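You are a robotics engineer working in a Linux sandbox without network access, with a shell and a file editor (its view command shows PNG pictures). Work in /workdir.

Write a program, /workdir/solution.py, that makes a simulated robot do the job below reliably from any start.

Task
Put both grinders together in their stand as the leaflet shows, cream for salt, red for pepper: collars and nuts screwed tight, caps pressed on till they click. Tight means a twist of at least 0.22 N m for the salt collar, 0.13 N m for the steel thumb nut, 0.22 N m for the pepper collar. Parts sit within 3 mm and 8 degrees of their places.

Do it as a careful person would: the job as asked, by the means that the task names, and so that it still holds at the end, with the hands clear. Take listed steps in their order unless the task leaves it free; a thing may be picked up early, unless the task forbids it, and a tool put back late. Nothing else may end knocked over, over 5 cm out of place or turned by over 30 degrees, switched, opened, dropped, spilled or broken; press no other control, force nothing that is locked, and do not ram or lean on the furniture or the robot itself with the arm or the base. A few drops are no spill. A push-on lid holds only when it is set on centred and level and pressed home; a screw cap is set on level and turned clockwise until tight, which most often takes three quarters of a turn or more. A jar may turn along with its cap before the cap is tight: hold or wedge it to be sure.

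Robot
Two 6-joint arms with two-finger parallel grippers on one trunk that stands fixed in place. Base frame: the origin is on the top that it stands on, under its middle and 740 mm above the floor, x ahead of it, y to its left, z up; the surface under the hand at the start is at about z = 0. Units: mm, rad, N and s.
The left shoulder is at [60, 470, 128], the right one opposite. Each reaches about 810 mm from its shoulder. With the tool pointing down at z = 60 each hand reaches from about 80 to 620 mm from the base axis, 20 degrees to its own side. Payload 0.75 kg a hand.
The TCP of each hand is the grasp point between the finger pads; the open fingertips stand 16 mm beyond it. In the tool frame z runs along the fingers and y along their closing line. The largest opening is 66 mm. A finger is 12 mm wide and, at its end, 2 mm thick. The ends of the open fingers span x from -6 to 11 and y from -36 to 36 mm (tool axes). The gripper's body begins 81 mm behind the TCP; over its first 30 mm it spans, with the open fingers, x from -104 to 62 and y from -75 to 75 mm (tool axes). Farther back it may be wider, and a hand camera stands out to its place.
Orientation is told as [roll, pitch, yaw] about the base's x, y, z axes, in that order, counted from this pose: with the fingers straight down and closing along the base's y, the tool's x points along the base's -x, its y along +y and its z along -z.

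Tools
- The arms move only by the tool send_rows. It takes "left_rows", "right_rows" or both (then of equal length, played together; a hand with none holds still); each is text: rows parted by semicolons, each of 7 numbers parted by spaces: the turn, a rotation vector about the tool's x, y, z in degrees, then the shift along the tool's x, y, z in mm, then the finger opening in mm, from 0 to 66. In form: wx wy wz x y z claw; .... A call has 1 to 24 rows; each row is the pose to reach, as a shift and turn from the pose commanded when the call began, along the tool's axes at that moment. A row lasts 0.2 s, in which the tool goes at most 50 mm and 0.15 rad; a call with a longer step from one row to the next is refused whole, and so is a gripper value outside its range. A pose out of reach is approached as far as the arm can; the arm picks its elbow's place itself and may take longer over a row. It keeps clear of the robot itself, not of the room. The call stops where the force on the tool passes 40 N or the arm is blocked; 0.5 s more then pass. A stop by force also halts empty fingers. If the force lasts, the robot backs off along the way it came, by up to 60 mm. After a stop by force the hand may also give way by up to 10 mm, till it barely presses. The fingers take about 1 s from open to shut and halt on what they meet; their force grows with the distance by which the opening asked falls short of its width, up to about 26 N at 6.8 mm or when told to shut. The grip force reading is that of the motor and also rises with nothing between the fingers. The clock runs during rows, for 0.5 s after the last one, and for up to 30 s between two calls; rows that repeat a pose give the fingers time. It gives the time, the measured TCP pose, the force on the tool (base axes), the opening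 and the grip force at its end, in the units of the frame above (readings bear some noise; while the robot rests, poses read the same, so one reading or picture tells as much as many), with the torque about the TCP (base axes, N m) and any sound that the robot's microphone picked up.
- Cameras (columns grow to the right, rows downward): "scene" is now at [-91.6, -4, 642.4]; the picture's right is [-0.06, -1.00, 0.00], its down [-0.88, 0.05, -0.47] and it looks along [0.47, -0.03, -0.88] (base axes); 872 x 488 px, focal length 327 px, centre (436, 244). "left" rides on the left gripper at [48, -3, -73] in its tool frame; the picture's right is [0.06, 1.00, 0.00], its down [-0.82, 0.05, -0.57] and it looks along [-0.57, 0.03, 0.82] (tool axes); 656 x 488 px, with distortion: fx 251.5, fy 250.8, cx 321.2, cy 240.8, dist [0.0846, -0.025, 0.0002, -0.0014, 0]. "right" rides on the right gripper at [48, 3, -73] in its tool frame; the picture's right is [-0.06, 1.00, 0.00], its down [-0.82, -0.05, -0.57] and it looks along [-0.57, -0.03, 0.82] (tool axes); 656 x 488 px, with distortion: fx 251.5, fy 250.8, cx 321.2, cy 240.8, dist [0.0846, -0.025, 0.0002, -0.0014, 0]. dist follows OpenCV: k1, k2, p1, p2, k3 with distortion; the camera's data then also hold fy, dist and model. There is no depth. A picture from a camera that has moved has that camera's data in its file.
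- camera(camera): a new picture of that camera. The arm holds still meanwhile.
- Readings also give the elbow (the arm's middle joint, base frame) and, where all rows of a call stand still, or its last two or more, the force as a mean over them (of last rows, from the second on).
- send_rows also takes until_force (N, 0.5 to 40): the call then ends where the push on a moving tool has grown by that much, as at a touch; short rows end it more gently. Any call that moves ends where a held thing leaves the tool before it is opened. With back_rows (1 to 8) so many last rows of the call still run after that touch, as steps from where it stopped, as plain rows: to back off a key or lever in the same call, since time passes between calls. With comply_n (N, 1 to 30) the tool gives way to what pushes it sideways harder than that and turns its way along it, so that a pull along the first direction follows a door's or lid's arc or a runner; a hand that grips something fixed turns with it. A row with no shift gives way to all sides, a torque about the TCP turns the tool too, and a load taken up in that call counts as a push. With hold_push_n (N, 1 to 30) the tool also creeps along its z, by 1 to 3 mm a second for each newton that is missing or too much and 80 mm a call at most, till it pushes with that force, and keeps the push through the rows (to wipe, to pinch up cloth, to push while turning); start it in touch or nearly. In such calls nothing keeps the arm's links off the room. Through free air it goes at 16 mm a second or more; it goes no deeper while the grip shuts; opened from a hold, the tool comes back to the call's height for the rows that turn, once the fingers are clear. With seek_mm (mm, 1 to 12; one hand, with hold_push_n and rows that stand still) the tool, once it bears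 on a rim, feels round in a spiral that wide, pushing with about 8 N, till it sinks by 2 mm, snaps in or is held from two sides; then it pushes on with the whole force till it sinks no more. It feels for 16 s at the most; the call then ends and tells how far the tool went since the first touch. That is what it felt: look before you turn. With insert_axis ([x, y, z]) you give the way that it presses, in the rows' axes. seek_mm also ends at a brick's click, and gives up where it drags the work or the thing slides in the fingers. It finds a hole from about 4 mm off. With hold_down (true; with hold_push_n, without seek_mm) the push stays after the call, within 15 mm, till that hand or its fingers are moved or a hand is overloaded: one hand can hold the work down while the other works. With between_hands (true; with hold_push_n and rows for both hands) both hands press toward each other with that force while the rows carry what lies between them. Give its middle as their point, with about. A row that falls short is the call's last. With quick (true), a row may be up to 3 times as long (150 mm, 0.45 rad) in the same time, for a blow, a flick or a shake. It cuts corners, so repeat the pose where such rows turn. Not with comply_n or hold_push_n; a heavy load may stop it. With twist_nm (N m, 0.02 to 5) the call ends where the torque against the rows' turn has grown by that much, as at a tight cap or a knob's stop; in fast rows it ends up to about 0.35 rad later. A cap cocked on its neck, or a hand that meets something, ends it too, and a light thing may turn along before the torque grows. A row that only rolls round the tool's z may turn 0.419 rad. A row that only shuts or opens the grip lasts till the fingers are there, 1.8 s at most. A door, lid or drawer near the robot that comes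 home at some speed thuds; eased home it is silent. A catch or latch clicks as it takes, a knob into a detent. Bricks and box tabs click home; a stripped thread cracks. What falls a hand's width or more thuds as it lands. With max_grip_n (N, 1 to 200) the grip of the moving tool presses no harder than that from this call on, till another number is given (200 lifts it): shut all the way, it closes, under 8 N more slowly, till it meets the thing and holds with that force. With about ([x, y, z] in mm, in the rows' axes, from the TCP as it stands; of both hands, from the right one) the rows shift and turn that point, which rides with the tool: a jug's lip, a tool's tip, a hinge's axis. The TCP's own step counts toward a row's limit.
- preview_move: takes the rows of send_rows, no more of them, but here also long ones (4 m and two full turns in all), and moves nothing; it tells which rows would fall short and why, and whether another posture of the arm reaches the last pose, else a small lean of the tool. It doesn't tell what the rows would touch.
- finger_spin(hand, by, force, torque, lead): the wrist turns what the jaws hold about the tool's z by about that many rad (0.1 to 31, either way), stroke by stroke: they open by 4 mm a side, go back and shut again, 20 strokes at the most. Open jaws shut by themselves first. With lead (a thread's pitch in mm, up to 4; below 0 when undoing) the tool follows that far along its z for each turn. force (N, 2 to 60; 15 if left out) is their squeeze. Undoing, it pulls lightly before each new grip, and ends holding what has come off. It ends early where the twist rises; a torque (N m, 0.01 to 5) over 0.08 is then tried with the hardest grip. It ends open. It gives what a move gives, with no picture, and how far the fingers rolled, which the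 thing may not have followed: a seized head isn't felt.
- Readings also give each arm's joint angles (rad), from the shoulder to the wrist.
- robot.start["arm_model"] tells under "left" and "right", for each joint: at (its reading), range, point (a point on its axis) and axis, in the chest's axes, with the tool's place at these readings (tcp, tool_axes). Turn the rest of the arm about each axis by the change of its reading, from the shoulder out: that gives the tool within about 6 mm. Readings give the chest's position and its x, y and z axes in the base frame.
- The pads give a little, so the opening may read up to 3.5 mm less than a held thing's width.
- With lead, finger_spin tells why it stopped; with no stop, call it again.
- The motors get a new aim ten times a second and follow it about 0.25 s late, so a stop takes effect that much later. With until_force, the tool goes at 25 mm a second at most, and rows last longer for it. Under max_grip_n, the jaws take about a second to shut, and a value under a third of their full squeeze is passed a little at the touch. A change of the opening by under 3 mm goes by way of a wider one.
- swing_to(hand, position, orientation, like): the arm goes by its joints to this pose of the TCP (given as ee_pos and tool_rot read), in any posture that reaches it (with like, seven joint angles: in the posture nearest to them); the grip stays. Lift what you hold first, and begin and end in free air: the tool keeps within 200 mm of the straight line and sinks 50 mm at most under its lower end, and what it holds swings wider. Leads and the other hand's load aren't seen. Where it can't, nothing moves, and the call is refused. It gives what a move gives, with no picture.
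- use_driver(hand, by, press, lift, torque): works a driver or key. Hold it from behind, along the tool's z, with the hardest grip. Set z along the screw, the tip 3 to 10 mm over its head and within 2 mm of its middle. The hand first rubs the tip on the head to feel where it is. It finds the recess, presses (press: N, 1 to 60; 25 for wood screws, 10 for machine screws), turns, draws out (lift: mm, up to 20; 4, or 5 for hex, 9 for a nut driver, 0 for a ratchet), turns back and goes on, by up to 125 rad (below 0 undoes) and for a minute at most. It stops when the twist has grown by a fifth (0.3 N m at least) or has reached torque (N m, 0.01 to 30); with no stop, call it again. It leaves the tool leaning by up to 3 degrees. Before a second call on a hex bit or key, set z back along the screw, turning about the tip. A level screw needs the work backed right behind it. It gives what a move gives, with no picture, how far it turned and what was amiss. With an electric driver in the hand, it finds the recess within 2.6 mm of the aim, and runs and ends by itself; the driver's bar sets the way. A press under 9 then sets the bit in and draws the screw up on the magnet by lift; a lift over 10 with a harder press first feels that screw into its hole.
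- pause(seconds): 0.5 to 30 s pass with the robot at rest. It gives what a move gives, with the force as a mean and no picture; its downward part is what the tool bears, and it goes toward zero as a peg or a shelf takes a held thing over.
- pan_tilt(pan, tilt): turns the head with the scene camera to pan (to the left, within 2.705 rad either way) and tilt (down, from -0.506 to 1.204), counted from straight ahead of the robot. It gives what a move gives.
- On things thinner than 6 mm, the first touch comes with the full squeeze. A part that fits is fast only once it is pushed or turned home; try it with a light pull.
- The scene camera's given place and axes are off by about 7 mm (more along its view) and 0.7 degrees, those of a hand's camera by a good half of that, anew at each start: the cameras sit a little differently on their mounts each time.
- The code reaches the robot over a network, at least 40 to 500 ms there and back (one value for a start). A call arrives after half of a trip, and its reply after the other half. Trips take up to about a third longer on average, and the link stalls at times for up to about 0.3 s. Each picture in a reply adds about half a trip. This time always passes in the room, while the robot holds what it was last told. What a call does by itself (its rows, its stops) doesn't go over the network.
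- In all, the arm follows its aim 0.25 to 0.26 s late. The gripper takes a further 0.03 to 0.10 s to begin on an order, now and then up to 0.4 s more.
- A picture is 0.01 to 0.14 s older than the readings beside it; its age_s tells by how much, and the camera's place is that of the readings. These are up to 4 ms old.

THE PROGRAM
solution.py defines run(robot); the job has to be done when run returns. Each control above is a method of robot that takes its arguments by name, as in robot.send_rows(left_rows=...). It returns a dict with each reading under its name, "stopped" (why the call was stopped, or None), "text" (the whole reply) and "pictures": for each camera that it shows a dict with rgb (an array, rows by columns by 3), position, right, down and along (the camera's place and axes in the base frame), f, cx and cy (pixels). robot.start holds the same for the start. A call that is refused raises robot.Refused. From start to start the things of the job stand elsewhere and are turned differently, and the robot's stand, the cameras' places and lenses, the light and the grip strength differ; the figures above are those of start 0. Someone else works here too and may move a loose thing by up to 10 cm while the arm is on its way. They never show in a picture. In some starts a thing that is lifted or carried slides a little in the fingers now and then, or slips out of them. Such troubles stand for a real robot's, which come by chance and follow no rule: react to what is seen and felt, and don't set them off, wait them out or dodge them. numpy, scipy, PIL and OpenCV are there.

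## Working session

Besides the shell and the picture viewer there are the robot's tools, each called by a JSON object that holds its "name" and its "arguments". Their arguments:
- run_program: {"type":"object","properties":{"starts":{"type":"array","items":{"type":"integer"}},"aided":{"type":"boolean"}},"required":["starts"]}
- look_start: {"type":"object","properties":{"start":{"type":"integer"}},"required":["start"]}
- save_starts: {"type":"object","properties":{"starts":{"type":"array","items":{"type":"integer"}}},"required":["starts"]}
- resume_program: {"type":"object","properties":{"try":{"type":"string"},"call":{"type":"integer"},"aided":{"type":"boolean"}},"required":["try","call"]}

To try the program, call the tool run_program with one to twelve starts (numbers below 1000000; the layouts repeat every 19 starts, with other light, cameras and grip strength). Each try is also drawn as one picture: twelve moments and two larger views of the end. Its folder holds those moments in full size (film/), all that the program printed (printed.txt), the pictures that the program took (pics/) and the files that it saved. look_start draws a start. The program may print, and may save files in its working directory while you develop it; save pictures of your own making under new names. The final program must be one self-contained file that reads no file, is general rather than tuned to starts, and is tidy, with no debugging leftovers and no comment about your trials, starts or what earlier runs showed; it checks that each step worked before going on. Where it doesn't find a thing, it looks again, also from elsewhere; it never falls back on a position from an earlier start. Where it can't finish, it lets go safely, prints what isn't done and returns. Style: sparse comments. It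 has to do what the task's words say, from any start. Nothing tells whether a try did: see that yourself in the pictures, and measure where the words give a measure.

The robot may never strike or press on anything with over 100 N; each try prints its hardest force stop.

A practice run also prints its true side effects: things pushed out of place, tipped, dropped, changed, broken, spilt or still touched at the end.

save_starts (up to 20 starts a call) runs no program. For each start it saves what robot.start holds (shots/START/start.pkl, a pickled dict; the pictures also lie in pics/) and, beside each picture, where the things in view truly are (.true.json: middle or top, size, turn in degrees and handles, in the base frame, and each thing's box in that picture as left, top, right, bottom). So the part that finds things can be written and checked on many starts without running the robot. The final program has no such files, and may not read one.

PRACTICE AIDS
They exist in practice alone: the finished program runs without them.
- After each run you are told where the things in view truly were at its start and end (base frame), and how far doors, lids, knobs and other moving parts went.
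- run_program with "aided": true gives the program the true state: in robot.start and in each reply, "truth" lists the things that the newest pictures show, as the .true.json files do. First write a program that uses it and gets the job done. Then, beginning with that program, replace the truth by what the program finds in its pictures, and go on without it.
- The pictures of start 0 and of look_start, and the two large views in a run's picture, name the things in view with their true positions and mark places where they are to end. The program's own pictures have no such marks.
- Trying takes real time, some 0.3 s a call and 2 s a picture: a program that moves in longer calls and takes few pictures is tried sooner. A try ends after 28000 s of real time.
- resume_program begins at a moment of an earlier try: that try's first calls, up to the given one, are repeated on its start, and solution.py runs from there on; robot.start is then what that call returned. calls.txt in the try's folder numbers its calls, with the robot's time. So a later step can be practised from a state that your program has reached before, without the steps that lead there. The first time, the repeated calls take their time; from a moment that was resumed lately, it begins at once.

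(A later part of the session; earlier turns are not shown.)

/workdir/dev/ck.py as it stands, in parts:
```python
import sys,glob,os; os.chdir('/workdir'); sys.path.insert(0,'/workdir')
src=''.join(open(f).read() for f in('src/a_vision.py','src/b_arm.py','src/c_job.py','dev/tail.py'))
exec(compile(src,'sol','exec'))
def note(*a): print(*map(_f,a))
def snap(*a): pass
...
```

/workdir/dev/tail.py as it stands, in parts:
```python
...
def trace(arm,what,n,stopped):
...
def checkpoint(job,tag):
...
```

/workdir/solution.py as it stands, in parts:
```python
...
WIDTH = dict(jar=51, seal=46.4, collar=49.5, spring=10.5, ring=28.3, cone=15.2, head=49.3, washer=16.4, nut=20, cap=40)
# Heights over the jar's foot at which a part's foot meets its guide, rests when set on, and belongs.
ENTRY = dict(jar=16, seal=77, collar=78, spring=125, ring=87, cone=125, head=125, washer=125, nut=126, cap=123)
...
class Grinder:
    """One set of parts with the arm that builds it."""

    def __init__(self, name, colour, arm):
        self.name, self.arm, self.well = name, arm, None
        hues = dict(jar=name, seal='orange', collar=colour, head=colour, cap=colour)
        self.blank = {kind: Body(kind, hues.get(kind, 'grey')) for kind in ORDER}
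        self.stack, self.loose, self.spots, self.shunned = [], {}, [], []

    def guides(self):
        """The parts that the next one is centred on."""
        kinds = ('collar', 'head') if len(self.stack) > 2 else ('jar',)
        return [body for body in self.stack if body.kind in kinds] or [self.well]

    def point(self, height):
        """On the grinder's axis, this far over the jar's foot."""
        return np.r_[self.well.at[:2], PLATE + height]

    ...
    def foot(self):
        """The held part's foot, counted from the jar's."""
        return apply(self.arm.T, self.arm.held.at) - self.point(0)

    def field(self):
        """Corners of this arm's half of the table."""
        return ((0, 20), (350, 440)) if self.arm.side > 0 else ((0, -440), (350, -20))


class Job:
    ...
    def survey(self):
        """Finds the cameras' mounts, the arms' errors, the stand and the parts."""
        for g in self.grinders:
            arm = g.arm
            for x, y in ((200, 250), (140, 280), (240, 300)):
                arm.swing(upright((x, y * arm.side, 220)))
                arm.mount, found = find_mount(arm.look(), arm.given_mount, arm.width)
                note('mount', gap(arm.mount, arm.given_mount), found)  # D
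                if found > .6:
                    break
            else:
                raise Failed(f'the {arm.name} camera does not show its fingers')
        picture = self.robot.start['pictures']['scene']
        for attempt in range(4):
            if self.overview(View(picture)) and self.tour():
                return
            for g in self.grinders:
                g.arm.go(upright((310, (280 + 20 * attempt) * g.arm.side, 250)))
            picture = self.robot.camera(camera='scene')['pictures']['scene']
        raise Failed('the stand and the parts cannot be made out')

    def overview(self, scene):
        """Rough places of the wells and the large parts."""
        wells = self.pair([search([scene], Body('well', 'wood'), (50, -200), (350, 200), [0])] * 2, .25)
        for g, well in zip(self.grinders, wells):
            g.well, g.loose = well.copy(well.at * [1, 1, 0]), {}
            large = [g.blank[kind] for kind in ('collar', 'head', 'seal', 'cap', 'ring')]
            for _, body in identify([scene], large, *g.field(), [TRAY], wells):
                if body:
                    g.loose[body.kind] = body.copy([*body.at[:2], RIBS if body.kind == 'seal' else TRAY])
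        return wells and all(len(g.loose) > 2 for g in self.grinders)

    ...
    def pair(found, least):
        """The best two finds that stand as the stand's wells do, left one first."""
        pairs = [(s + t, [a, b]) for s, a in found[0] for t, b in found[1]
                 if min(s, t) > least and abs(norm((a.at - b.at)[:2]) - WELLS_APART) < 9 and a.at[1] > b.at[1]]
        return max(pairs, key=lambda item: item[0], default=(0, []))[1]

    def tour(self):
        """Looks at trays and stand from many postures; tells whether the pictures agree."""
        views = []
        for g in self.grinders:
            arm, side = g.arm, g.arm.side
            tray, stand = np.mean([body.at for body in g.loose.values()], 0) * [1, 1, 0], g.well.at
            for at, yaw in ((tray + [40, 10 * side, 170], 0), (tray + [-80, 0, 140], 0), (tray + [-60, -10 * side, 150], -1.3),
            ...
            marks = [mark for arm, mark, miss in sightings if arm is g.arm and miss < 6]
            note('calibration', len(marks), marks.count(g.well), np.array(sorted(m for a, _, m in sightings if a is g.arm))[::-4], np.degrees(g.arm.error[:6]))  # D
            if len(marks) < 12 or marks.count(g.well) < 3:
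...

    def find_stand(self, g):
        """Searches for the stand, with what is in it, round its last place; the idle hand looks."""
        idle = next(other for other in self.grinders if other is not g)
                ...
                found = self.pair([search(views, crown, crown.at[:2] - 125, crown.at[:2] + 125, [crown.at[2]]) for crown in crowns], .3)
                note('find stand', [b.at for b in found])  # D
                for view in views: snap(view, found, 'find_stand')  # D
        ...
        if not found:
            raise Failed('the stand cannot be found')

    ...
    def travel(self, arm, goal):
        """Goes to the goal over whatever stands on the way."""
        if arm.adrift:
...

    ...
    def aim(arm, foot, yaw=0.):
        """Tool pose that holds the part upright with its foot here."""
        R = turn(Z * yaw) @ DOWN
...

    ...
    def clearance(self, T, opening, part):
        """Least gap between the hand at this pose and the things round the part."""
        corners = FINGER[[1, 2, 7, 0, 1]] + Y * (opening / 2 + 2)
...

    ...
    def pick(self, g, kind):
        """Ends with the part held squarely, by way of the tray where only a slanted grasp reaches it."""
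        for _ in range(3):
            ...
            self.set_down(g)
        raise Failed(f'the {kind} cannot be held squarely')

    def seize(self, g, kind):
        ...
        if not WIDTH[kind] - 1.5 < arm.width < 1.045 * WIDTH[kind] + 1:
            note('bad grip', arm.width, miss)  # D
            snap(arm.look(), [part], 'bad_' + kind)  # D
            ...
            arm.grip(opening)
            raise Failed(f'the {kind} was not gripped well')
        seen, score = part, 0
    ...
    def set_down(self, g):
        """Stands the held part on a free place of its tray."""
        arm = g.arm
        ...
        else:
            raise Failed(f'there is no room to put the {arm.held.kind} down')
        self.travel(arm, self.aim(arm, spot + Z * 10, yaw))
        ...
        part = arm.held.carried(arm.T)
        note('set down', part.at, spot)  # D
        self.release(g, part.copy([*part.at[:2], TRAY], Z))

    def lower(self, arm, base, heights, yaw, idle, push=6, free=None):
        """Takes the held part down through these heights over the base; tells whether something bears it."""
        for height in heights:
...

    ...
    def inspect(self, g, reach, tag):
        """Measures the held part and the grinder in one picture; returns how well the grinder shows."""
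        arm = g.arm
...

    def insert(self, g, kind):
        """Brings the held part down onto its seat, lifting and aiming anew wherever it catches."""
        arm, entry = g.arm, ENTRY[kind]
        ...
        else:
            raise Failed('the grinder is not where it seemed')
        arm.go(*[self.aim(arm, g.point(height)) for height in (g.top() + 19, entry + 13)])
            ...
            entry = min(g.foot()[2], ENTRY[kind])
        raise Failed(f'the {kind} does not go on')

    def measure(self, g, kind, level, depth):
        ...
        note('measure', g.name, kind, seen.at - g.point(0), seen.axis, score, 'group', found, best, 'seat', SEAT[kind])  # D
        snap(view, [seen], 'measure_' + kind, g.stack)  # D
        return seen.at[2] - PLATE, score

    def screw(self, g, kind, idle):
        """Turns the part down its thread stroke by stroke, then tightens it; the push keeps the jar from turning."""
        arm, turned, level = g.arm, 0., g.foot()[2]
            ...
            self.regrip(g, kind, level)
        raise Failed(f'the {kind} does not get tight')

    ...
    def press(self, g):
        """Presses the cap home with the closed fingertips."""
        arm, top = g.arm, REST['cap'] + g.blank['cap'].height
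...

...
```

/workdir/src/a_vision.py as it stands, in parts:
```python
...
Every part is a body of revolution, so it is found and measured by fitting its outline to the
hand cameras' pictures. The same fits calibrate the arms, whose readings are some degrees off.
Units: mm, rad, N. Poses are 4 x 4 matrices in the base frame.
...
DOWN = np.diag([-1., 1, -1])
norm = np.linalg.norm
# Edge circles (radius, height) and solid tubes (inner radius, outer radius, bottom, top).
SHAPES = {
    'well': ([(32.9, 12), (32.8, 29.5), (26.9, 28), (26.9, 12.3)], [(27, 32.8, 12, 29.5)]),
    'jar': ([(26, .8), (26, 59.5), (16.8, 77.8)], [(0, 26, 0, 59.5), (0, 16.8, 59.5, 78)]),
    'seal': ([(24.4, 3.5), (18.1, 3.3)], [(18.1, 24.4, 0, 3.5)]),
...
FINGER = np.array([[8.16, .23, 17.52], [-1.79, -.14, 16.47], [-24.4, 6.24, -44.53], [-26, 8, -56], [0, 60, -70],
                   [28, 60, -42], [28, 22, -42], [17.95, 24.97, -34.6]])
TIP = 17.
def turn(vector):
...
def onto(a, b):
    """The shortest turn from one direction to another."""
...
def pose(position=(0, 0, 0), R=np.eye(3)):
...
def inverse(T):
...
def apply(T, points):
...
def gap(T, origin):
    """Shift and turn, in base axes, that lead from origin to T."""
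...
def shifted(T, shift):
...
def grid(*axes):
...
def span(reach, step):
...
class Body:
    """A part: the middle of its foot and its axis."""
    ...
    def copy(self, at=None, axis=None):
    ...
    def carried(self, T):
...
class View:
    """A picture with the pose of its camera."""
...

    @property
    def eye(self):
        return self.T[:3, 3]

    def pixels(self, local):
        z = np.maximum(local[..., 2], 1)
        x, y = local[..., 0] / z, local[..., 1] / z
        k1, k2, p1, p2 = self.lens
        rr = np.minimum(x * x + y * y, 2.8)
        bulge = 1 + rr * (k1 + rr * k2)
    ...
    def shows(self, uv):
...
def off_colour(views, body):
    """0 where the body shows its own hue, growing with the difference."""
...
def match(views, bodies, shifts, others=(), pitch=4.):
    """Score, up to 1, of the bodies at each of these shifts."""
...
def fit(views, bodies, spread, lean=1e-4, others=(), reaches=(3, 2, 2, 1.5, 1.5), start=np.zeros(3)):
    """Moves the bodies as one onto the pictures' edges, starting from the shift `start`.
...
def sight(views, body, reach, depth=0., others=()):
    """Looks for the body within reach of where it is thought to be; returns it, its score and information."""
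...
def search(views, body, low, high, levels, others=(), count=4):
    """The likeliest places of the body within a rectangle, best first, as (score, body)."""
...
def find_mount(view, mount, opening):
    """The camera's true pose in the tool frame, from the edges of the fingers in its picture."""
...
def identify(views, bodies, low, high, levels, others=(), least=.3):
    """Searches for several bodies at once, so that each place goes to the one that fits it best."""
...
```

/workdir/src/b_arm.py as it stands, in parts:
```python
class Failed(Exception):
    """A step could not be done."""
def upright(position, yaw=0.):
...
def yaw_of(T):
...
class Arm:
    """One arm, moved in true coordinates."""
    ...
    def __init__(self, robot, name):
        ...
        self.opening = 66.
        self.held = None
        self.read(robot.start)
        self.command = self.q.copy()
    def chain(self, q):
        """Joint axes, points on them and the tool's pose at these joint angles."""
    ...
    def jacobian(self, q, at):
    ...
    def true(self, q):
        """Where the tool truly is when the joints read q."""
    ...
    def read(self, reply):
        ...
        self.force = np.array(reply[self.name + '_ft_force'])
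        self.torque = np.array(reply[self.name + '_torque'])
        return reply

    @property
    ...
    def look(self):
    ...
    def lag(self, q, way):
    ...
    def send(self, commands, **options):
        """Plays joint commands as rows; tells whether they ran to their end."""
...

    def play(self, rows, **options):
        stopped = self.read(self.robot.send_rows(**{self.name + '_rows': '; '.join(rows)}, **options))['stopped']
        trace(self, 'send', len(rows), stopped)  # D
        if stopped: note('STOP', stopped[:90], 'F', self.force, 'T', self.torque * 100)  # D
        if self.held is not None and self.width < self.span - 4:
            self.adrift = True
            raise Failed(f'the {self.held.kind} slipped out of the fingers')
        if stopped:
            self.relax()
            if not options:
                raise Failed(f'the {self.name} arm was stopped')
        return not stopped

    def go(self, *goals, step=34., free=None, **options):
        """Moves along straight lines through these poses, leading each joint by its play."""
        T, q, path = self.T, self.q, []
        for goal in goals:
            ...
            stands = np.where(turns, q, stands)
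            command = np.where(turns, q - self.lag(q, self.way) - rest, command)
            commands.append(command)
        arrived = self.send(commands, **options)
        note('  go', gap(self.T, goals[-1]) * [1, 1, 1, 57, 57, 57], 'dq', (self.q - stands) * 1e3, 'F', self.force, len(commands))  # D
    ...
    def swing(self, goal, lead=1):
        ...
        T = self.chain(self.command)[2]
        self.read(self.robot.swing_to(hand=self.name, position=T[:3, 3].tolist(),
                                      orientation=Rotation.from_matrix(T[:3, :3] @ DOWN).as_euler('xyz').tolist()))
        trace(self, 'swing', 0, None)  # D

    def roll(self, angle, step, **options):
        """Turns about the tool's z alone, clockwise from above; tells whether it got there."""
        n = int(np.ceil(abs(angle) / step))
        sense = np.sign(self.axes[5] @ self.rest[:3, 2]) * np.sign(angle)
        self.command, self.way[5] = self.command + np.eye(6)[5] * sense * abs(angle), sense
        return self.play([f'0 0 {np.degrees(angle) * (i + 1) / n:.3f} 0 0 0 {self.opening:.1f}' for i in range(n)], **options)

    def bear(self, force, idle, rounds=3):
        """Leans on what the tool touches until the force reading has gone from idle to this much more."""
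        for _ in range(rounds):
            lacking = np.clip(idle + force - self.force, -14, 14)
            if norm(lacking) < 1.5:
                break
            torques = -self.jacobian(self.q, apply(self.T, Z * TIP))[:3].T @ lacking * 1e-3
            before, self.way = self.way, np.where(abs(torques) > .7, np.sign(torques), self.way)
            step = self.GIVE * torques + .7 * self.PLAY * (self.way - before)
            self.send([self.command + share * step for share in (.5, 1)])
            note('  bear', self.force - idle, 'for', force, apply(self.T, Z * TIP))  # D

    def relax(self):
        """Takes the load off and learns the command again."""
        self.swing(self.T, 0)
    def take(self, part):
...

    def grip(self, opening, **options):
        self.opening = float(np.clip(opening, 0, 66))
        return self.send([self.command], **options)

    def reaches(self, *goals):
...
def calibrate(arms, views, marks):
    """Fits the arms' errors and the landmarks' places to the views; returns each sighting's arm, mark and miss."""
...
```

```bash
cd /workdir; cp -r src src_v2; python3 - <<'E'
import re
p='src/a_vision.py'; s=open(p).read()
s=s.replace("""SHAPES = {
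    'well':""","""SHAPES = {
    'plate': ([], [(0, 85, 0, 12)]),
    'well':""")
open(p,'w').write(s)

p='src/b_arm.py'; s=open(p).read()
s=s.replace("""        self.held = None
        self.read(robot.start)""","""        self.held, self.span = None, 0.
        self.clicked = False
        self.read(robot.start)""")
s=s.replace("""        self.torque = np.array(reply[self.name + '_torque'])
        return reply
""","""        self.torque = np.array(reply[self.name + '_torque'])  # D
        self.stopped = reply.get('stopped') or ''
        self.clicked |= 'heard: click' in reply.get('text', '')

    def call(self, control, **arguments):
        try:
            self.read(control(**arguments))
        except self.robot.Refused as why:
            self.adrift = True
            raise Failed(f'a move of the {self.name} arm was refused: {why}')
""")
s=s.replace("""    @property
    def T(self):
        return self.true(self.q)
""","""    @property
    def T(self):
        return self.true(self.q)

    @property
    def lost(self):
        \"\"\"Whether the held part has left the fingers.\"\"\"
        return self.held is not None and self.width < self.span - 4
""")
a=s.index("    def play(self"); b=s.index("    def go(self")
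s=s[:a]+'''    def play(self, rows, **options):
        self.call(self.robot.send_rows, **{self.name + '_rows': '; '.join(rows)}, **options)
        stopped = self.stopped
        trace(self, 'send', len(rows), stopped)  # D
        if stopped: note('STOP', stopped[:90], 'F', self.force, 'T', self.torque * 100)  # D
        if self.lost:
            self.adrift = True
            raise Failed(f'the {self.held.kind} slipped out of the fingers')
        if stopped:
            self.relax()
            self.stopped = stopped
            if not options:
                raise Failed(f'the {self.name} arm was stopped')
        return not stopped

'''+s[b:]
s=s.replace("""            command = np.where(turns, q - self.lag(q, self.way) - rest, command)
            commands.append(command)
""","""            last, command = command, np.where(turns, q - self.lag(q, self.way) - rest, command)
            jump = gap(self.chain(command)[2], self.chain(last)[2])
            commands += list(np.linspace(last, command, 2 + int(max(norm(jump[:3]) / 46, norm(jump[3:]) / .14)))[1:])
""")
s=s.replace("""        self.read(self.robot.swing_to(hand=self.name, position=T[:3, 3].tolist(),
                                      orientation=Rotation.from_matrix(T[:3, :3] @ DOWN).as_euler('xyz').tolist()))
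""","""        self.call(self.robot.swing_to, hand=self.name, position=T[:3, 3].tolist(),
                  orientation=Rotation.from_matrix(T[:3, :3] @ DOWN).as_euler('xyz').tolist())
""")
a=s.index("    def roll(self"); b=s.index("    def relax(self")
s=s[:a]+'''    def roll(self, angle, step, **options):
        """Turns about the tool's z alone, clockwise from above; tells whether the twist stopped it."""
        n = int(np.clip(np.ceil(abs(angle) / step), 1, 24))
        sense = np.sign(self.axes[5] @ self.rest[:3, 2]) * np.sign(angle)
        self.command, self.way[5] = self.command + np.eye(6)[5] * sense * abs(angle), sense
        self.play([f'0 0 {np.degrees(angle) * (i + 1) / n:.3f} 0 0 0 {self.opening:.1f}' for i in range(n)], **options)
        return 'torque grew' in self.stopped

    def bear(self, push, rounds):
        """Pushes straight down on what the tool touches."""
        for _ in range(rounds):
            lacking = np.clip(Z * push - self.force, -14, 14)
            if norm(lacking) < 1.5:
                break
            torques = -self.jacobian(self.q, apply(self.T, Z * TIP))[:3].T @ lacking * 1e-3
            before, self.way = self.way, np.where(abs(torques) > .7, np.sign(torques), self.way)
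            step = self.GIVE * torques + .7 * self.PLAY * (self.way - before)
            self.send([self.command + share * step for share in (.5, 1)])
            note('  bear', self.force, 'for', push, apply(self.T, Z * TIP))  # D

'''+s[b:]
s=s.replace("""    def grip(self, opening, **options):
        self.opening = float(np.clip(opening, 0, 66))
        return self.send([self.command], **options)
""","""    def grip(self, opening):
        self.opening = float(np.clip(opening, 0, 66))
        self.send([self.command])

    def loosen(self, room):
        \"\"\"Lets go of the held part, leaving the fingers free on both sides.\"\"\"
        self.relax()
        if self.held is not None:
            self.held, shut = None, self.width
            self.grip(shut + room)
            if self.width < self.opening - 2.5:
                note('wedged', self.width, self.opening)  # D
                self.grip((shut + self.width) / 2)
""")
open(p,'w').write(s)
E
cat > src/c_job.py <<'E'


ORDER = ['jar', 'seal', 'collar', 'spring', 'ring', 'cone', 'head', 'washer', 'nut', 'cap']
TRAY, RIBS, PLATE, WELLS_APART = 4., 11., 12., 104.
# Height of the fingertips over a held part's foot, and the opening that then reads.
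HOLD = dict(jar=44, seal=-2, collar=1, spring=2, ring=7, cone=6, head=14, washer=-1.3, nut=2, cap=6)
WIDTH = dict(jar=51, seal=46.4, collar=49.5, spring=10.5, ring=28.3, cone=15.2, head=49.3, washer=16, nut=19.6, cap=40)
# Where a part sits between the fingers, along the tool's x; screwed ones sit on the wrist's axis.
PAD = dict(collar=-.7, nut=-.7, seal=3, washer=3)
# Heights over the jar's foot at which a part's foot meets its guide, is past it, rests when set on, and belongs.
ENTRY = dict(jar=16, seal=77, collar=78, spring=125, ring=87, cone=125, head=125, washer=125, nut=126, cap=121)
PAST = dict(jar=5, seal=68, collar=74.5, spring=90, ring=84.6, cone=98, head=85, washer=121, nut=125.3, cap=120)
SEAT = dict(jar=0, seal=62, collar=66, spring=82.5, ring=82.5, cone=92.5, head=83, washer=114, nut=118, cap=114)
REST = dict(SEAT, seal=63, collar=72.5, washer=119, nut=123.8, cap=117)
# Push and twist for tightening, and the most strokes that it may take.
TIGHTEN = dict(collar=(25, .27, 12), nut=(15, .17, 28))
SWEEP = 1.45
SHOULDER, WRIST = (1,), (3, 4)
PROBES = (0, 0, 0, 0, .8, -.8, 0, 1.3, -1.3, 0, .8, -.8, 2, -2)


class Grinder:
    """One set of parts with the arm that builds it."""

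    def __init__(self, name, colour, arm):
        self.name, self.arm, self.well = name, arm, None
        hues = dict(jar=name, seal='orange', collar=colour, head=colour, cap=colour)
        self.blank = {kind: Body(kind, hues.get(kind, 'grey')) for kind in ORDER}
        self.stack, self.loose, self.spots, self.shunned = [], {}, [], []
        self.pending = None     # the part that is set on but not yet found to sit right
        self.hint = None        # where a missing part was last

    def guides(self):
        """The parts that the next one is centred on."""
        kinds = ('collar', 'head') if len(self.stack) > 2 else ('jar',)
        return [body for body in self.stack if body.kind in kinds] or [self.well]

    def crown(self):
        """What shows best of the grinder from above."""
        return [self.well, *(body for body in self.stack if body.radius > 20)][-1]

    def parts(self):
        return [body for body in (self.well, *self.stack, self.pending) if body is not None]

    def point(self, height):
        """On the grinder's axis, this far over the jar's foot."""
        return np.r_[self.well.at[:2], PLATE + height]

    def top(self):
        return max(body.at[2] + body.height for body in self.parts()) - PLATE

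    def shift(self, shift):
        for body in self.parts():
            body.at[:2] += shift[:2]

    def foot(self):
        """The held part's foot, counted from the jar's."""
        return apply(self.arm.T, self.arm.held.at) - self.point(0)

    def field(self):
        """Corners of this arm's half of the table."""
        return ((0, 20), (350, 440)) if self.arm.side > 0 else ((0, -440), (350, -20))


class Job:
    def __init__(self, robot):
        self.robot = robot
        self.grinders = [Grinder('salt', 'cream', Arm(robot, 'left')), Grinder('pepper', 'red', Arm(robot, 'right'))]

    def bodies(self, *but):
        return [body for g in self.grinders for body in (*g.parts(), *g.loose.values()) if body not in but]

    def plate(self):
        """The stand's plate, whose lettering can pass for small parts."""
        return [Body('plate', 'wood', g.well.at) for g in self.grinders]

    # Finding things

    def survey(self):
        """Finds the cameras' mounts, the arms' errors, the stand and the parts."""
        for g in self.grinders:
            arm = g.arm
            for x, y in ((200, 250), (140, 280), (240, 300)):
                arm.swing(upright((x, y * arm.side, 220)))
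                arm.mount, found = find_mount(arm.look(), arm.given_mount, arm.width)
                note('mount', gap(arm.mount, arm.given_mount), found)  # D
                if found > .6:
                    break
            else:
                raise Failed(f'the {arm.name} camera does not show its fingers')
        picture = self.robot.start['pictures']['scene']
        for attempt in range(4):
            if self.overview(View(picture)) and self.tour():
                return
            for g in self.grinders:
                g.arm.go(upright((310, (280 + 20 * attempt) * g.arm.side, 250)))
            picture = self.robot.camera(camera='scene')['pictures']['scene']
        raise Failed('the stand and the parts cannot be made out')

    def overview(self, scene):
        """Rough places of the wells and the large parts."""
        wells = self.pair([search([scene], Body('well', 'wood'), (50, -200), (350, 200), [0])] * 2, .25)
        for g, well in zip(self.grinders, wells):
            g.well, g.loose = well.copy(well.at * [1, 1, 0]), {}
            large = [g.blank[kind] for kind in ('collar', 'head', 'seal', 'cap', 'ring')]
            for _, body in identify([scene], large, *g.field(), [TRAY], wells):
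                if body:
                    g.loose[body.kind] = body.copy([*body.at[:2], RIBS if body.kind == 'seal' else TRAY])
        return wells and all(len(g.loose) > 2 for g in self.grinders)

    @staticmethod
    def pair(found, least):
        """The best two finds that stand as the stand's wells do, left one first."""
        pairs = [(s + t, [a, b]) for s, a in found[0] for t, b in found[1]
                 if min(s, t) > least and abs(norm((a.at - b.at)[:2]) - WELLS_APART) < 9 and a.at[1] > b.at[1]]
        return max(pairs, key=lambda item: item[0], default=(0, []))[1]

    def tour(self):
        """Looks at trays and stand from many postures; tells whether the pictures agree."""
        views = []
        for g in self.grinders:
            arm, side = g.arm, g.arm.side
            tray, stand = np.mean([body.at for body in g.loose.values()], 0) * [1, 1, 0], g.well.at
            for at, yaw in ((tray + [40, 10 * side, 170], 0), (tray + [-80, 0, 140], 0), (tray + [-60, -10 * side, 150], -1.3),
                            (tray + [-85, -60 * side, 120], 0), (stand + [0, -40 * side, 150], -1.2),
                            (stand + [20, -20 * side, 110], -.3), (stand + [10, 0, 190], .3), (tray + [10, -20 * side, 140], .7)):
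                arm.go(upright(at, yaw * side))
                views.append(arm.look())
            arm.go(upright(tray + [0, 30 * side, 170]))
        for g in self.grinders:
            g.arm.error[:] = 0
        for view in views:
            view.T = view.arm.true(view.q) @ view.arm.mount
        sightings = calibrate([g.arm for g in self.grinders], views, self.bodies())
        for view in views: snap(view, self.bodies(), 'survey')  # D
        for g in self.grinders:
            marks = [mark for arm, mark, miss in sightings if arm is g.arm and miss < 6]
            note('calibration', len(marks), marks.count(g.well), np.array(sorted(m for a, _, m in sightings if a is g.arm))[::-4], np.degrees(g.arm.error[:6]))  # D
            if len(marks) < 12 or marks.count(g.well) < 3:
                return False
        for g in self.grinders:
            mine = [view for view in views if view.arm is g.arm and abs(view.eye[1]) > 130]
            g.loose = {body.kind: body for body in self.confirmed(mine, g.loose.values())}
            rest = [g.blank[kind] for kind in ORDER if kind not in g.loose]
            for score, body in identify(mine, rest, *g.field(), [TRAY, RIBS], self.bodies() + self.plate()):
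                if body:
                    g.loose[body.kind] = self.settled(body)
                    note(body.kind, body.at, score)  # D
            g.spots = [body.at.copy() for body in g.loose.values() if body.radius > 12 and body.kind != 'seal']
        return True

    def confirmed(self, views, bodies):
        """Those of the bodies that the views show in their places."""
        scores = [sight(views, body, 2, others=self.bodies(body))[1] for body in bodies]
        note('confirmed', [(body.kind, round(float(score), 2)) for body, score in zip(bodies, scores)])  # D
        return [body for body, score in zip(bodies, scores) if score > .42]

    @staticmethod
    def settled(body):
        """The body standing upright on the nearest level that can bear it."""
        z = body.at[2]
        return body.copy([*body.at[:2], RIBS if z > 7.5 and HOLD[body.kind] < 0 else TRAY if z > 1.2 else 0], Z)

    def views_of(self, arm, places, level):
        """Pictures from above these places, or from as near as the arm gets."""
        views, home = [], np.array([190, 240 * arm.side, level])
        for x, y in places:
            wish = np.array([np.clip(x, 90, 300), np.clip(y * arm.side, -40, 380) * arm.side, level])
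            goals = (upright(wish + share * (home - wish)) for share in (0, .2, .4, .7))
            self.travel(arm, next((goal for goal in goals if arm.reaches(goal)), upright(home)))
            views.append(arm.look())
        return views

    def candidates(self, g, kind):
        """Yields places where the part may stand: as last seen, round about there, then anywhere on this side."""
        arm, blank = g.arm, g.blank[kind]
        if kind in g.loose:
            yield g.loose[kind]
            g.hint = g.loose.pop(kind).at[:2]
        areas = [(*g.field(), grid([110, 240], np.array([110, 220, 330]) * arm.side), [])]
        if g.hint is not None:
            places = g.hint + np.array([[50, 45], [-40, 45], [-40, -45], [50, -45]])
            areas.insert(0, (g.hint - 125, g.hint + 125, places, self.plate()))
        for low, high, places, barred in areas:
            views = self.views_of(arm, places, 150 if blank.radius < 12 else 190)
            others = self.confirmed(views, list(g.loose.values())) + self.bodies(*g.loose.values())
            found = search(views, blank, low, high, [TRAY, RIBS] if HOLD[kind] < 0 else [TRAY], others + barred)
            note('find', kind, [(round(float(s), 2), b.at) for s, b in found])  # D
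            for view in views: snap(view, [b for _, b in found], 'find_' + kind)  # D
            yield from (self.settled(body) for score, body in found[:3] if score > .3)

    def find_stand(self, g):
        """Searches for the stand, with what is in it, round its last place; the idle hand looks."""
        idle = next(other for other in self.grinders if other is not g)
        middle = np.mean([each.well.at[:2] for each in self.grinders], 0)
        crowns, views, found = [each.crown() for each in self.grinders], [], []
        self.park(g)
        for shifts in ([(-30, 50), (60, 30)], [(-70, -10), (20, -20), (110, -10)]):
            if not found:
                views += self.views_of(idle.arm, middle + np.array(shifts) * [1, idle.arm.side], 140 + max(crown.at[2] for crown in crowns))
                found = self.pair([search(views, crown, crown.at[:2] - 125, crown.at[:2] + 125, [crown.at[2]]) for crown in crowns], .3)
                note('find stand', [b.at for b in found], 'was', [b.at for b in crowns])  # D
                for view in views: snap(view, found, 'find_stand')  # D
        for each, shift in [(each, seen.at - crown.at) for each, crown, seen in zip(self.grinders, crowns, found)]:
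            each.shift(shift)
        self.park(idle)
        if not found:
            raise Failed('the stand cannot be found')

    # Moving

    def travel(self, arm, goal):
        """Goes to the goal over whatever stands on the way."""
        if arm.adrift:
            arm.relax()
        T = arm.T
        a, b = T[:3, 3], goal[:3, 3]
        below = TIP if arm.held is None else max(TIP, arm.held.at[2])
        top = max([15.] + [body.at[2] + body.height for g in self.grinders if g.arm is arm for body in g.loose.values()])
        for body in self.bodies():
            share = np.clip((body.at - a)[:2] @ (b - a)[:2] / max((b - a)[:2] @ (b - a)[:2], 1), 0, 1)
            if norm((a + share * (b - a) - body.at)[:2]) < body.radius + 70:
                top = max(top, body.at[2] + body.height)
        level = top + below + 22
        first = [shifted(T, Z * (level - a[2]))] if a[2] < level - 5 else []
        last = [shifted(goal, Z * (level - b[2]))] if b[2] < level - 5 else []
        arm.go(*first, *last, goal)

    def park(self, g):
        self.travel(g.arm, upright((190, 240 * g.arm.side, 150)))

    @staticmethod
    def aim(arm, foot, yaw=0.):
        """Tool pose that holds the part upright with its foot here."""
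        R = turn(Z * yaw) @ DOWN
        R = onto(R @ arm.held.axis, Z) @ R
        return pose(foot - R @ arm.held.at, R)

    def lower(self, arm, base, heights, yaw=0., push=6, free=None):
        """Takes the held part down through these heights over the base; tells whether something bears it."""
        for height in heights:
            arm.go(self.aim(arm, base + Z * height, yaw), free=free)
            foot = apply(arm.T, arm.held.at) - base
            note('   foot', foot, 'for', height, 'F', arm.force[2])  # D
            if arm.force[2] > push and foot[2] > height or foot[2] > height + 6:
                return True
        return False

    # Picking up

    def clearance(self, T, opening, part):
        """Least gap between the hand at this pose and the things round the part."""
        corners = FINGER[[1, 2, 7, 0, 1]] + Y * (opening / 2 + 2)
        points = np.concatenate([np.linspace(a, b, 10) for a, b in zip(corners, corners[1:])])
        points = apply(T, np.r_[points, points * [1, -1, 1], grid([-20, 30], [-70, 70], [-78]), [[62, 0, -65]]])
        gaps = [np.maximum(norm((points - body.at)[:, :2], axis=1) - outer, points[:, 2] - body.at[2] - top).min()
                for body in self.bodies(part) for _, outer, _, top in body.tubes]
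        return min(gaps)

    @staticmethod
    def hold(part, yaw):
        """Height for the fingertips over the part's foot; they pass under it only beside its ribs."""
        if HOLD[part.kind] > 0:
            return HOLD[part.kind]
        if part.at[2] != RIBS:
            return -.3
        beside = abs(yaw) < .45 or part.kind == 'seal' and not .6 < abs(yaw) < 1.45
        return HOLD[part.kind] if beside else .6

    def grasp(self, part, R):
        """Tool pose that has the part between the fingertips."""
        height = self.hold(part, yaw_of(R)) + 3 + 5 * norm(np.cross(R[:, 2], part.axis))
        return pose(part.point(height) - R @ [PAD.get(part.kind, 1.5), 0, TIP - 3], R)

    def plan(self, g, part, opening):
        """The tool's turn for the best grasp within reach, if there is one."""
        arm, options = g.arm, []
        for yaw in np.radians(np.arange(-105, 106, 15)):
            for lean in (0, .2, .35):
                T = self.grasp(part, onto(Z, part.axis) @ turn(Z * yaw) @ DOWN @ turn(Y * lean))
                cost = abs(yaw + .1 * arm.side) + 10 * lean + max(8 - self.clearance(T, opening, part), 0)
                cost += .5 * (self.hold(part, yaw) - HOLD[part.kind]) + sum(1.5 for bad in g.shunned if abs(yaw - bad) < .5)
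                options.append((cost, len(options), T))
        for _, _, T in sorted(options)[:36]:
            if arm.reaches(shifted(T, Z * 70), shifted(T, [-2, 4 * arm.side, -3])):
                return T[:3, :3]

    def pick(self, g, kind):
        """Ends with the part held squarely, by way of the tray where only a slanted grasp reaches it."""
        for _ in range(3):
            self.seize(g, kind)
            if np.arccos(-g.arm.held.axis[2]) < (.1 if kind in TIGHTEN else .4):
                return
            self.set_down(g)
        raise Failed(f'the {kind} cannot be held squarely')

    def approach(self, g, kind, opening):
        """Ends with the open hand over the part; returns the part as seen from there and the tool's turn."""
        arm = g.arm
        for part in self.candidates(g, kind):
            R = self.plan(g, part, opening)
            if R is None:
                continue
            arm.opening = 66
            # The spring's outline is true only along its axis.
            aside = -40 * R[:, 0] * (kind == 'spring')
            self.travel(arm, shifted(self.grasp(part, R), aside + Z * (part.height - HOLD[kind] + 28)))
            view = arm.look()
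            seen, score, _ = sight([view], part, 14, .5, self.bodies(part))
            note('pick', g.name, kind, part.at, seen.at - part.at, score, 'yaw', yaw_of(R), 'lean', np.arccos(-R[2, 2]))  # D
            snap(view, [seen], 'over_' + kind)  # D
            if score > (.33 if kind in ('jar', 'spring') else .42):
                g.loose[kind] = seen.copy([*seen.at[:2], part.at[2]])
                return g.loose[kind], R
        raise Failed(f'the {kind} cannot be found within reach')

    def seize(self, g, kind):
        arm, opening = g.arm, min(2 * g.blank[kind].radius + 13, 66)
        part, R = self.approach(g, kind, opening)
        goal = self.grasp(part, R)
        arm.opening = opening
        arm.go(*[shifted(goal, Z * 30)] * (kind == 'spring'), shifted(goal, Z * 7))
        arm.go(goal)
        if gap(arm.T, goal)[2] > 1.2:
            arm.go(goal)
        if norm(gap(goal, arm.T)[:2]) > 1.2:
            arm.go(shifted(goal, Z * gap(arm.T, goal)[2]), free=WRIST)
        miss = gap(arm.T, goal)[:3]  # D
        arm.grip(0)
        if not WIDTH[kind] - 1.5 < arm.width < 1.045 * WIDTH[kind] + 1:
            note('bad grip', arm.width, miss)  # D
            snap(arm.look(), [part], 'bad_' + kind)  # D
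            g.shunned.append(yaw_of(R))
            arm.grip(opening)
            raise Failed(f'the {kind} was not gripped well')
        seen, score = part, 0
        view = arm.look()
        if kind != 'spring':
            seen, score, _ = sight([view], part, 4, .5, self.bodies(part))
        arm.take(seen if score > .4 else part)
        arm.held.at[1] *= .5 * (score > .4)
        note('gripped', arm.width, 'miss', miss, 'seen', seen.at - part.at, 'in hand', arm.held.at, score)  # D
        snap(view, [arm.held.carried(arm.T)], 'grip_' + kind)  # D
        del g.loose[kind]

    def set_down(self, g):
        """Stands the held part on a free place of its tray."""
        arm = g.arm

        def room(spot):
            return min(norm((body.at - spot)[:2]) - body.radius for body in self.bodies())

        places = [(spot, yaw) for spot in sorted(g.spots, key=room, reverse=True) for yaw in (0, -.8 * arm.side, .8 * arm.side)]
        for spot, yaw in places:
            if room(spot) > arm.held.radius + 8 and arm.reaches(self.aim(arm, spot + Z * 60, yaw), self.aim(arm, spot, yaw)):
                break
        else:
            raise Failed(f'there is no room to put the {arm.held.kind} down')
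        self.travel(arm, self.aim(arm, spot + Z * 10, yaw))
        self.lower(arm, spot, np.arange(2, -14, -3), yaw, 3.5)
        part = arm.held.carried(arm.T)
        note('set down', part.at, spot)  # D
        g.loose[part.kind] = part.copy([*part.at[:2], TRAY], Z)
        self.release(arm)

    @staticmethod
    def release(arm):
        """Lets go and draws the fingers off the part."""
        arm.loosen(4 if arm.width < 18 else 7)
        arm.go(shifted(arm.T, -14 * arm.T[:3, 2]))

    # Putting together

    def inspect(self, g, reach):
        """Measures the held part and the grinder in one picture; returns how well the grinder shows."""
        arm = g.arm
        view, T = arm.look(), arm.T
        part, held = arm.held.carried(T), 0
        if part.kind != 'spring':
            small = part.radius < 12
            slides = grid([0], [0], span(6, .5)) if small else grid(span(4, 1), [0], span(10, 1))
            cost = .02 * abs(slides[:, 0]) + (.02 if small else .008) * abs(slides[:, 2])
            slides = slides @ T[:3, :3].T
            part.at += slides[np.argmax(match([view], [part], slides) - cost)]
            (part,), held, _ = fit([view], [part], (.6, .6, .3 if small else .5), .02)
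            arm.held = part.carried(inverse(T))
        guides = g.guides()
        others = [part] + self.bodies(*guides)
        shifts = grid(span(reach, .7), span(reach, .7), [0])
        start = shifts[np.argmax(match([view], guides, shifts, others) - .03 * (shifts ** 2).sum(1) / reach ** 2)]
        seen, found, _ = fit([view], guides, (reach / 2, reach / 2, .3), others=others, start=start, reaches=(2, 2, 1.5, 1.5))
        tag = 'far' if reach > 5 else 'near'  # D
        note('inspect', tag, arm.width, 'in hand', arm.held.at, arm.held.axis, held, 'target', seen[0].at - guides[0].at, found)  # D
        snap(view, [part, *seen], tag + '_' + part.kind, others[1:])  # D
        if found > .35:
            g.shift(seen[0].at - guides[0].at)
        return found

    def hover(self, g):
        """Carries the held part to where the grinder is seen to stand."""
        arm = g.arm
        aside = np.array([20, 55 * arm.side, 0]) * (arm.held.radius > 12)
        for _ in range(3):
            self.travel(arm, self.aim(arm, g.point(max(other.top() for other in self.grinders) + 20) + aside))
            if self.inspect(g, 13) > .35:
                return arm.go(*[self.aim(arm, g.point(height)) for height in (g.top() + 19, ENTRY[arm.held.kind] + 13)])
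            self.find_stand(g)
        raise Failed('the grinder is not where it seemed')

    def insert(self, g, kind):
        """Brings the held part down onto its seat, lifting and aiming anew wherever it catches."""
        arm, entry = g.arm, ENTRY[kind]
        self.hover(g)
        for probe in PROBES:
            # The shoulder alone lowers the part, which keeps the other joints from slipping sideways.
            swing = arm.jacobian(arm.q, g.point(entry))[:3, 1]

            def target(level):
                return g.point(entry) + probe * arm.T[:3, 0] + swing / swing[2] * (level - entry)

            arm.go(self.aim(arm, target(entry + 6)))
            if self.inspect(g, 3) < (.2 if kind == 'jar' else .27):
                self.hover(g)
                continue
            for _ in range(3):
                goal = target(g.foot()[2])
                note('   off', apply(arm.T, arm.held.at) - goal, g.foot()[2], 'probe', probe)  # D
                if norm(apply(arm.T, arm.held.at) - goal) < .7:
                    break
                arm.go(self.aim(arm, goal), free=WRIST)
            if not self.lower(arm, g.point(0), (entry - 3, entry - 7), free=SHOULDER):
                if g.foot()[2] > REST[kind] + 9:
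                    arm.go(self.aim(arm, g.point(REST[kind] + 5)), until_force=14)
                if g.foot()[2] < REST[kind] + 10 and (kind != 'washer' or g.foot()[2] > REST[kind]):
                    depth = 4 if kind == 'washer' else 12
                    self.lower(arm, g.point(0), np.arange(min(g.foot()[2] - 3, REST[kind]), REST[kind] - depth, -3))
            note('peck', kind, g.foot(), 'rest', REST[kind])  # D
            if g.foot()[2] < PAST[kind]:
                break
            entry = min(g.foot()[2], ENTRY[kind])
        else:
            raise Failed(f'the {kind} does not go on')
        g.pending = g.blank[kind].copy(g.point(REST[kind]))
        if kind == 'washer':
            # The fingers cannot open inside the head's rim, so the washer slides down the last of the shaft.
            for _ in range(3):
                low = PLATE + g.top() - 3.9 - apply(arm.T, Z * TIP)[2]
                note('   tips', apply(arm.T, Z * TIP)[2] - PLATE)  # D
                if low < 1:
                    break
                arm.go(shifted(arm.T, Z * low), free=SHOULDER)

    def measure(self, g, depth):
        """Looks for the pending part within this depth of its level and notes that; returns how well it shows."""
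        view, part, guides = g.arm.look(), g.pending, g.guides()
        others = self.bodies(*guides, part)
        shifts = grid(span(5.6, .8), span(5.6, .8), span(depth, .8))
        scores = match([view], [part], shifts, others + guides) + match([view], guides, shifts * [1, 1, 0], others + [part])
        best = shifts[np.argmax(scores - .002 * norm(shifts, axis=1))]
        seen, found, _ = fit([view], [part.copy(part.at + Z * best[2]), *guides], (3, 3, .3), others=others, start=best * [1, 1, 0])
        if found > .33:
            g.shift(seen[0].at - part.at)
        (seen,), score, _ = fit([view], seen[:1], (.4, .4, 3), .04, others=others + guides)
        score -= off_colour([view], seen) * (part.radius > 20) * (part.kind != 'jar')
        note('measure', g.name, part.kind, seen.at - g.point(0), seen.axis, score, 'group', found, best, 'seat', SEAT[part.kind])  # D
        snap(view, [seen], 'measure_' + part.kind, g.stack)  # D
        if score > .35:
            part.at[2] = seen.at[2]
        return score

    def screw(self, g, kind):
        """Turns the part down its thread stroke by stroke, then tightens it; the push keeps the jar from turning."""
        arm, (push, twist, strokes) = g.arm, TIGHTEN[kind]
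        stiff = last = False
        for stroke in range(strokes):
            if stroke or arm.held is None:
                arm.loosen(7 if kind == 'nut' else 11)
                arm.roll(yaw_of(arm.T) - SWEEP, .41)
                self.measure(g, 4)
                level = g.pending.at[2] - PLATE
                if stroke > 7 and level > REST[kind] - .8:
                    g.loose[kind], g.pending = g.pending, None
                    self.release(arm)
                    raise Failed(f'the {kind} does not take its thread')
                last = not last and level < SEAT[kind] + (2.5 if stiff else .7)
                if not self.regrip(g, g.pending.copy(g.point(max(level, SEAT[kind]))), last):
                    last = False
                    continue
            start = yaw_of(arm.T)
            if last:
                arm.bear(push, 5)
                note('tighten at', arm.force)  # D
                tight = arm.roll(.6, .025, twist_nm=twist)
                note('tighten', start - yaw_of(arm.T), g.foot(), 'F', arm.force, 'T', arm.torque * 100, arm.width, tight)  # D
                if tight:
                    return
                push = min(push + 2.5, TIGHTEN[kind][0] + 6)
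            else:
                arm.bear(10 if kind == 'collar' or g.foot()[2] < SEAT[kind] + 3 else 7, 2)
                stiff = arm.roll(start + SWEEP, .13 if g.pending.at[2] - PLATE < SEAT[kind] + 3.5 else .25, twist_nm=.08)
                note('turn', start - yaw_of(arm.T), g.foot(), 'F', arm.force, 'T', arm.torque * 100, arm.width, stiff)  # D
        raise Failed(f'the {kind} does not get tight')

    def regrip(self, g, part, last):
        """Grips the screwed part again; for its last turn the collar is held by its cup, the fingertips on its shoulder."""
        arm, cup = g.arm, last and part.kind == 'collar'
        goal = shifted(self.grasp(part, turn(Z * SWEEP) @ DOWN), Z * (24 if cup else 3 if part.kind == 'collar' else 1))
        opening = 45.5 if cup else 2 * part.radius + (7 if part.kind == 'nut' else 10)
        if not cup:
            arm.opening = opening
        for _ in range(2):
            if norm(gap(goal, arm.T)[:3]) > 1:
                arm.go(goal)
        if cup:
            arm.grip(opening)
            arm.go(shifted(goal, -Z * 11))
            note('cup', apply(arm.T, Z * TIP) - part.at, arm.force)  # D
        arm.grip(0)
        arm.take(part)
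        note('regrip', arm.width, arm.held.at)  # D
        return abs(arm.width - (40 if cup else WIDTH[part.kind])) < 2.5

    def press(self, g):
        """Presses the cap home with the closed fingertips."""
        arm, top = g.arm, REST['cap'] + g.pending.height

        def above(height):
            return upright(g.point(top + height + TIP) + X * 3)

        arm.go(shifted(arm.T, Z * max(above(14)[2, 3] - arm.T[2, 3], 0)), above(14))
        self.measure(g, 6)
        arm.grip(0)
        arm.go(above(4))
        arm.go(above(-3))
        for push in (12, 20, 26, 31):
            arm.bear(push, 2)
            note('press', push, apply(arm.T, Z * TIP) - g.point(0), arm.force, arm.clicked)  # D
            if arm.clicked and push > 12:
                break
        arm.relax()

    def review(self, g):
        """Looks at the pending part from above until it is seen to sit; returns whether it showed at all."""
        arm, kind, shown = g.arm, g.pending.kind, False
        height = max(g.top(), REST[kind] + g.pending.height) + 30
        if arm.adrift:
            arm.relax()
        lift = shifted(arm.T, Z * max(PLATE + height - arm.T[2, 3], 0))
        arm.opening = 66
        for yaw, more in ((np.clip(yaw_of(lift), -1, 1), 0), (-.7 * arm.side, 10), (.5 * arm.side, 20)):
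            arm.go(*[lift] * (not more), upright(g.point(height + more), yaw))
            g.pending.at[2] = PLATE + SEAT[kind] + 2
            if self.measure(g, 9) > .35:
                shown = g.pending.at[2]
                if self.seated(g):
                    break
        if shown:
            g.pending.at[2] = shown
        return bool(shown)

    @staticmethod
    def seated(g):
        kind = g.pending.kind
        return -4 < g.pending.at[2] - PLATE - SEAT[kind] < (1.5 if kind == 'cap' else 2.4)

    def judge(self, g):
        """Finds out what has become of the pending part; tells whether it sits in its place."""
        kind = g.pending.kind
        if not self.review(g):
            g.hint, g.pending = g.well.at[:2].copy(), None
        elif self.seated(g):
            return True
        elif g.pending.at[2] - PLATE > (PAST[kind] + 1 if REST[kind] > SEAT[kind] + 2 and kind != 'washer' else 0):
            g.loose[kind], g.pending = g.pending, None
        return False

    def recover(self, g, kind):
        """Frees the hand after a mishap and finds out whether the part is on the grinder."""
        arm = g.arm
        if arm.lost:
            at, arm.held, arm.opening = apply(arm.T, arm.held.at), None, arm.span + 4
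            g.hint = at[:2]
            if g.pending is None and norm((at - g.well.at)[:2]) < 15:
                g.pending = g.blank[kind].copy(g.point(REST[kind]))
        if g.pending is not None:
            self.release(arm)
            self.judge(g)
        elif arm.held is not None:
            self.set_down(g)

    def mount(self, g, kind):
        """Does one step of the leaflet for one grinder."""
        g.shunned, g.hint, tight = [], None, kind not in TIGHTEN
        for attempt in range(6):
            try:
                if attempt:
                    self.recover(g, kind)
                if g.pending is None:
                    tight, g.arm.clicked = kind not in TIGHTEN, False
                    self.pick(g, kind)
                    self.insert(g, kind)
                    if kind in ('collar', 'nut', 'cap'): checkpoint(self, g.name + kind + 'down')  # D
                if not tight:
                    self.screw(g, kind)
                    tight = True
                if g.arm.held is not None:
                    self.release(g.arm)
                if kind == 'cap':
                    self.press(g)
                if not self.judge(g):
                    tight = kind not in TIGHTEN
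                    raise Failed(f'the {kind} does not sit in its place')
                break
            except Failed as why:
                note('MISHAP', why)  # D
                trouble = why
        else:
            raise trouble
        g.stack.append(g.pending.copy(g.point(SEAT[kind])))
        g.pending = None
        self.park(g)
E
```

```text
(no output)
```

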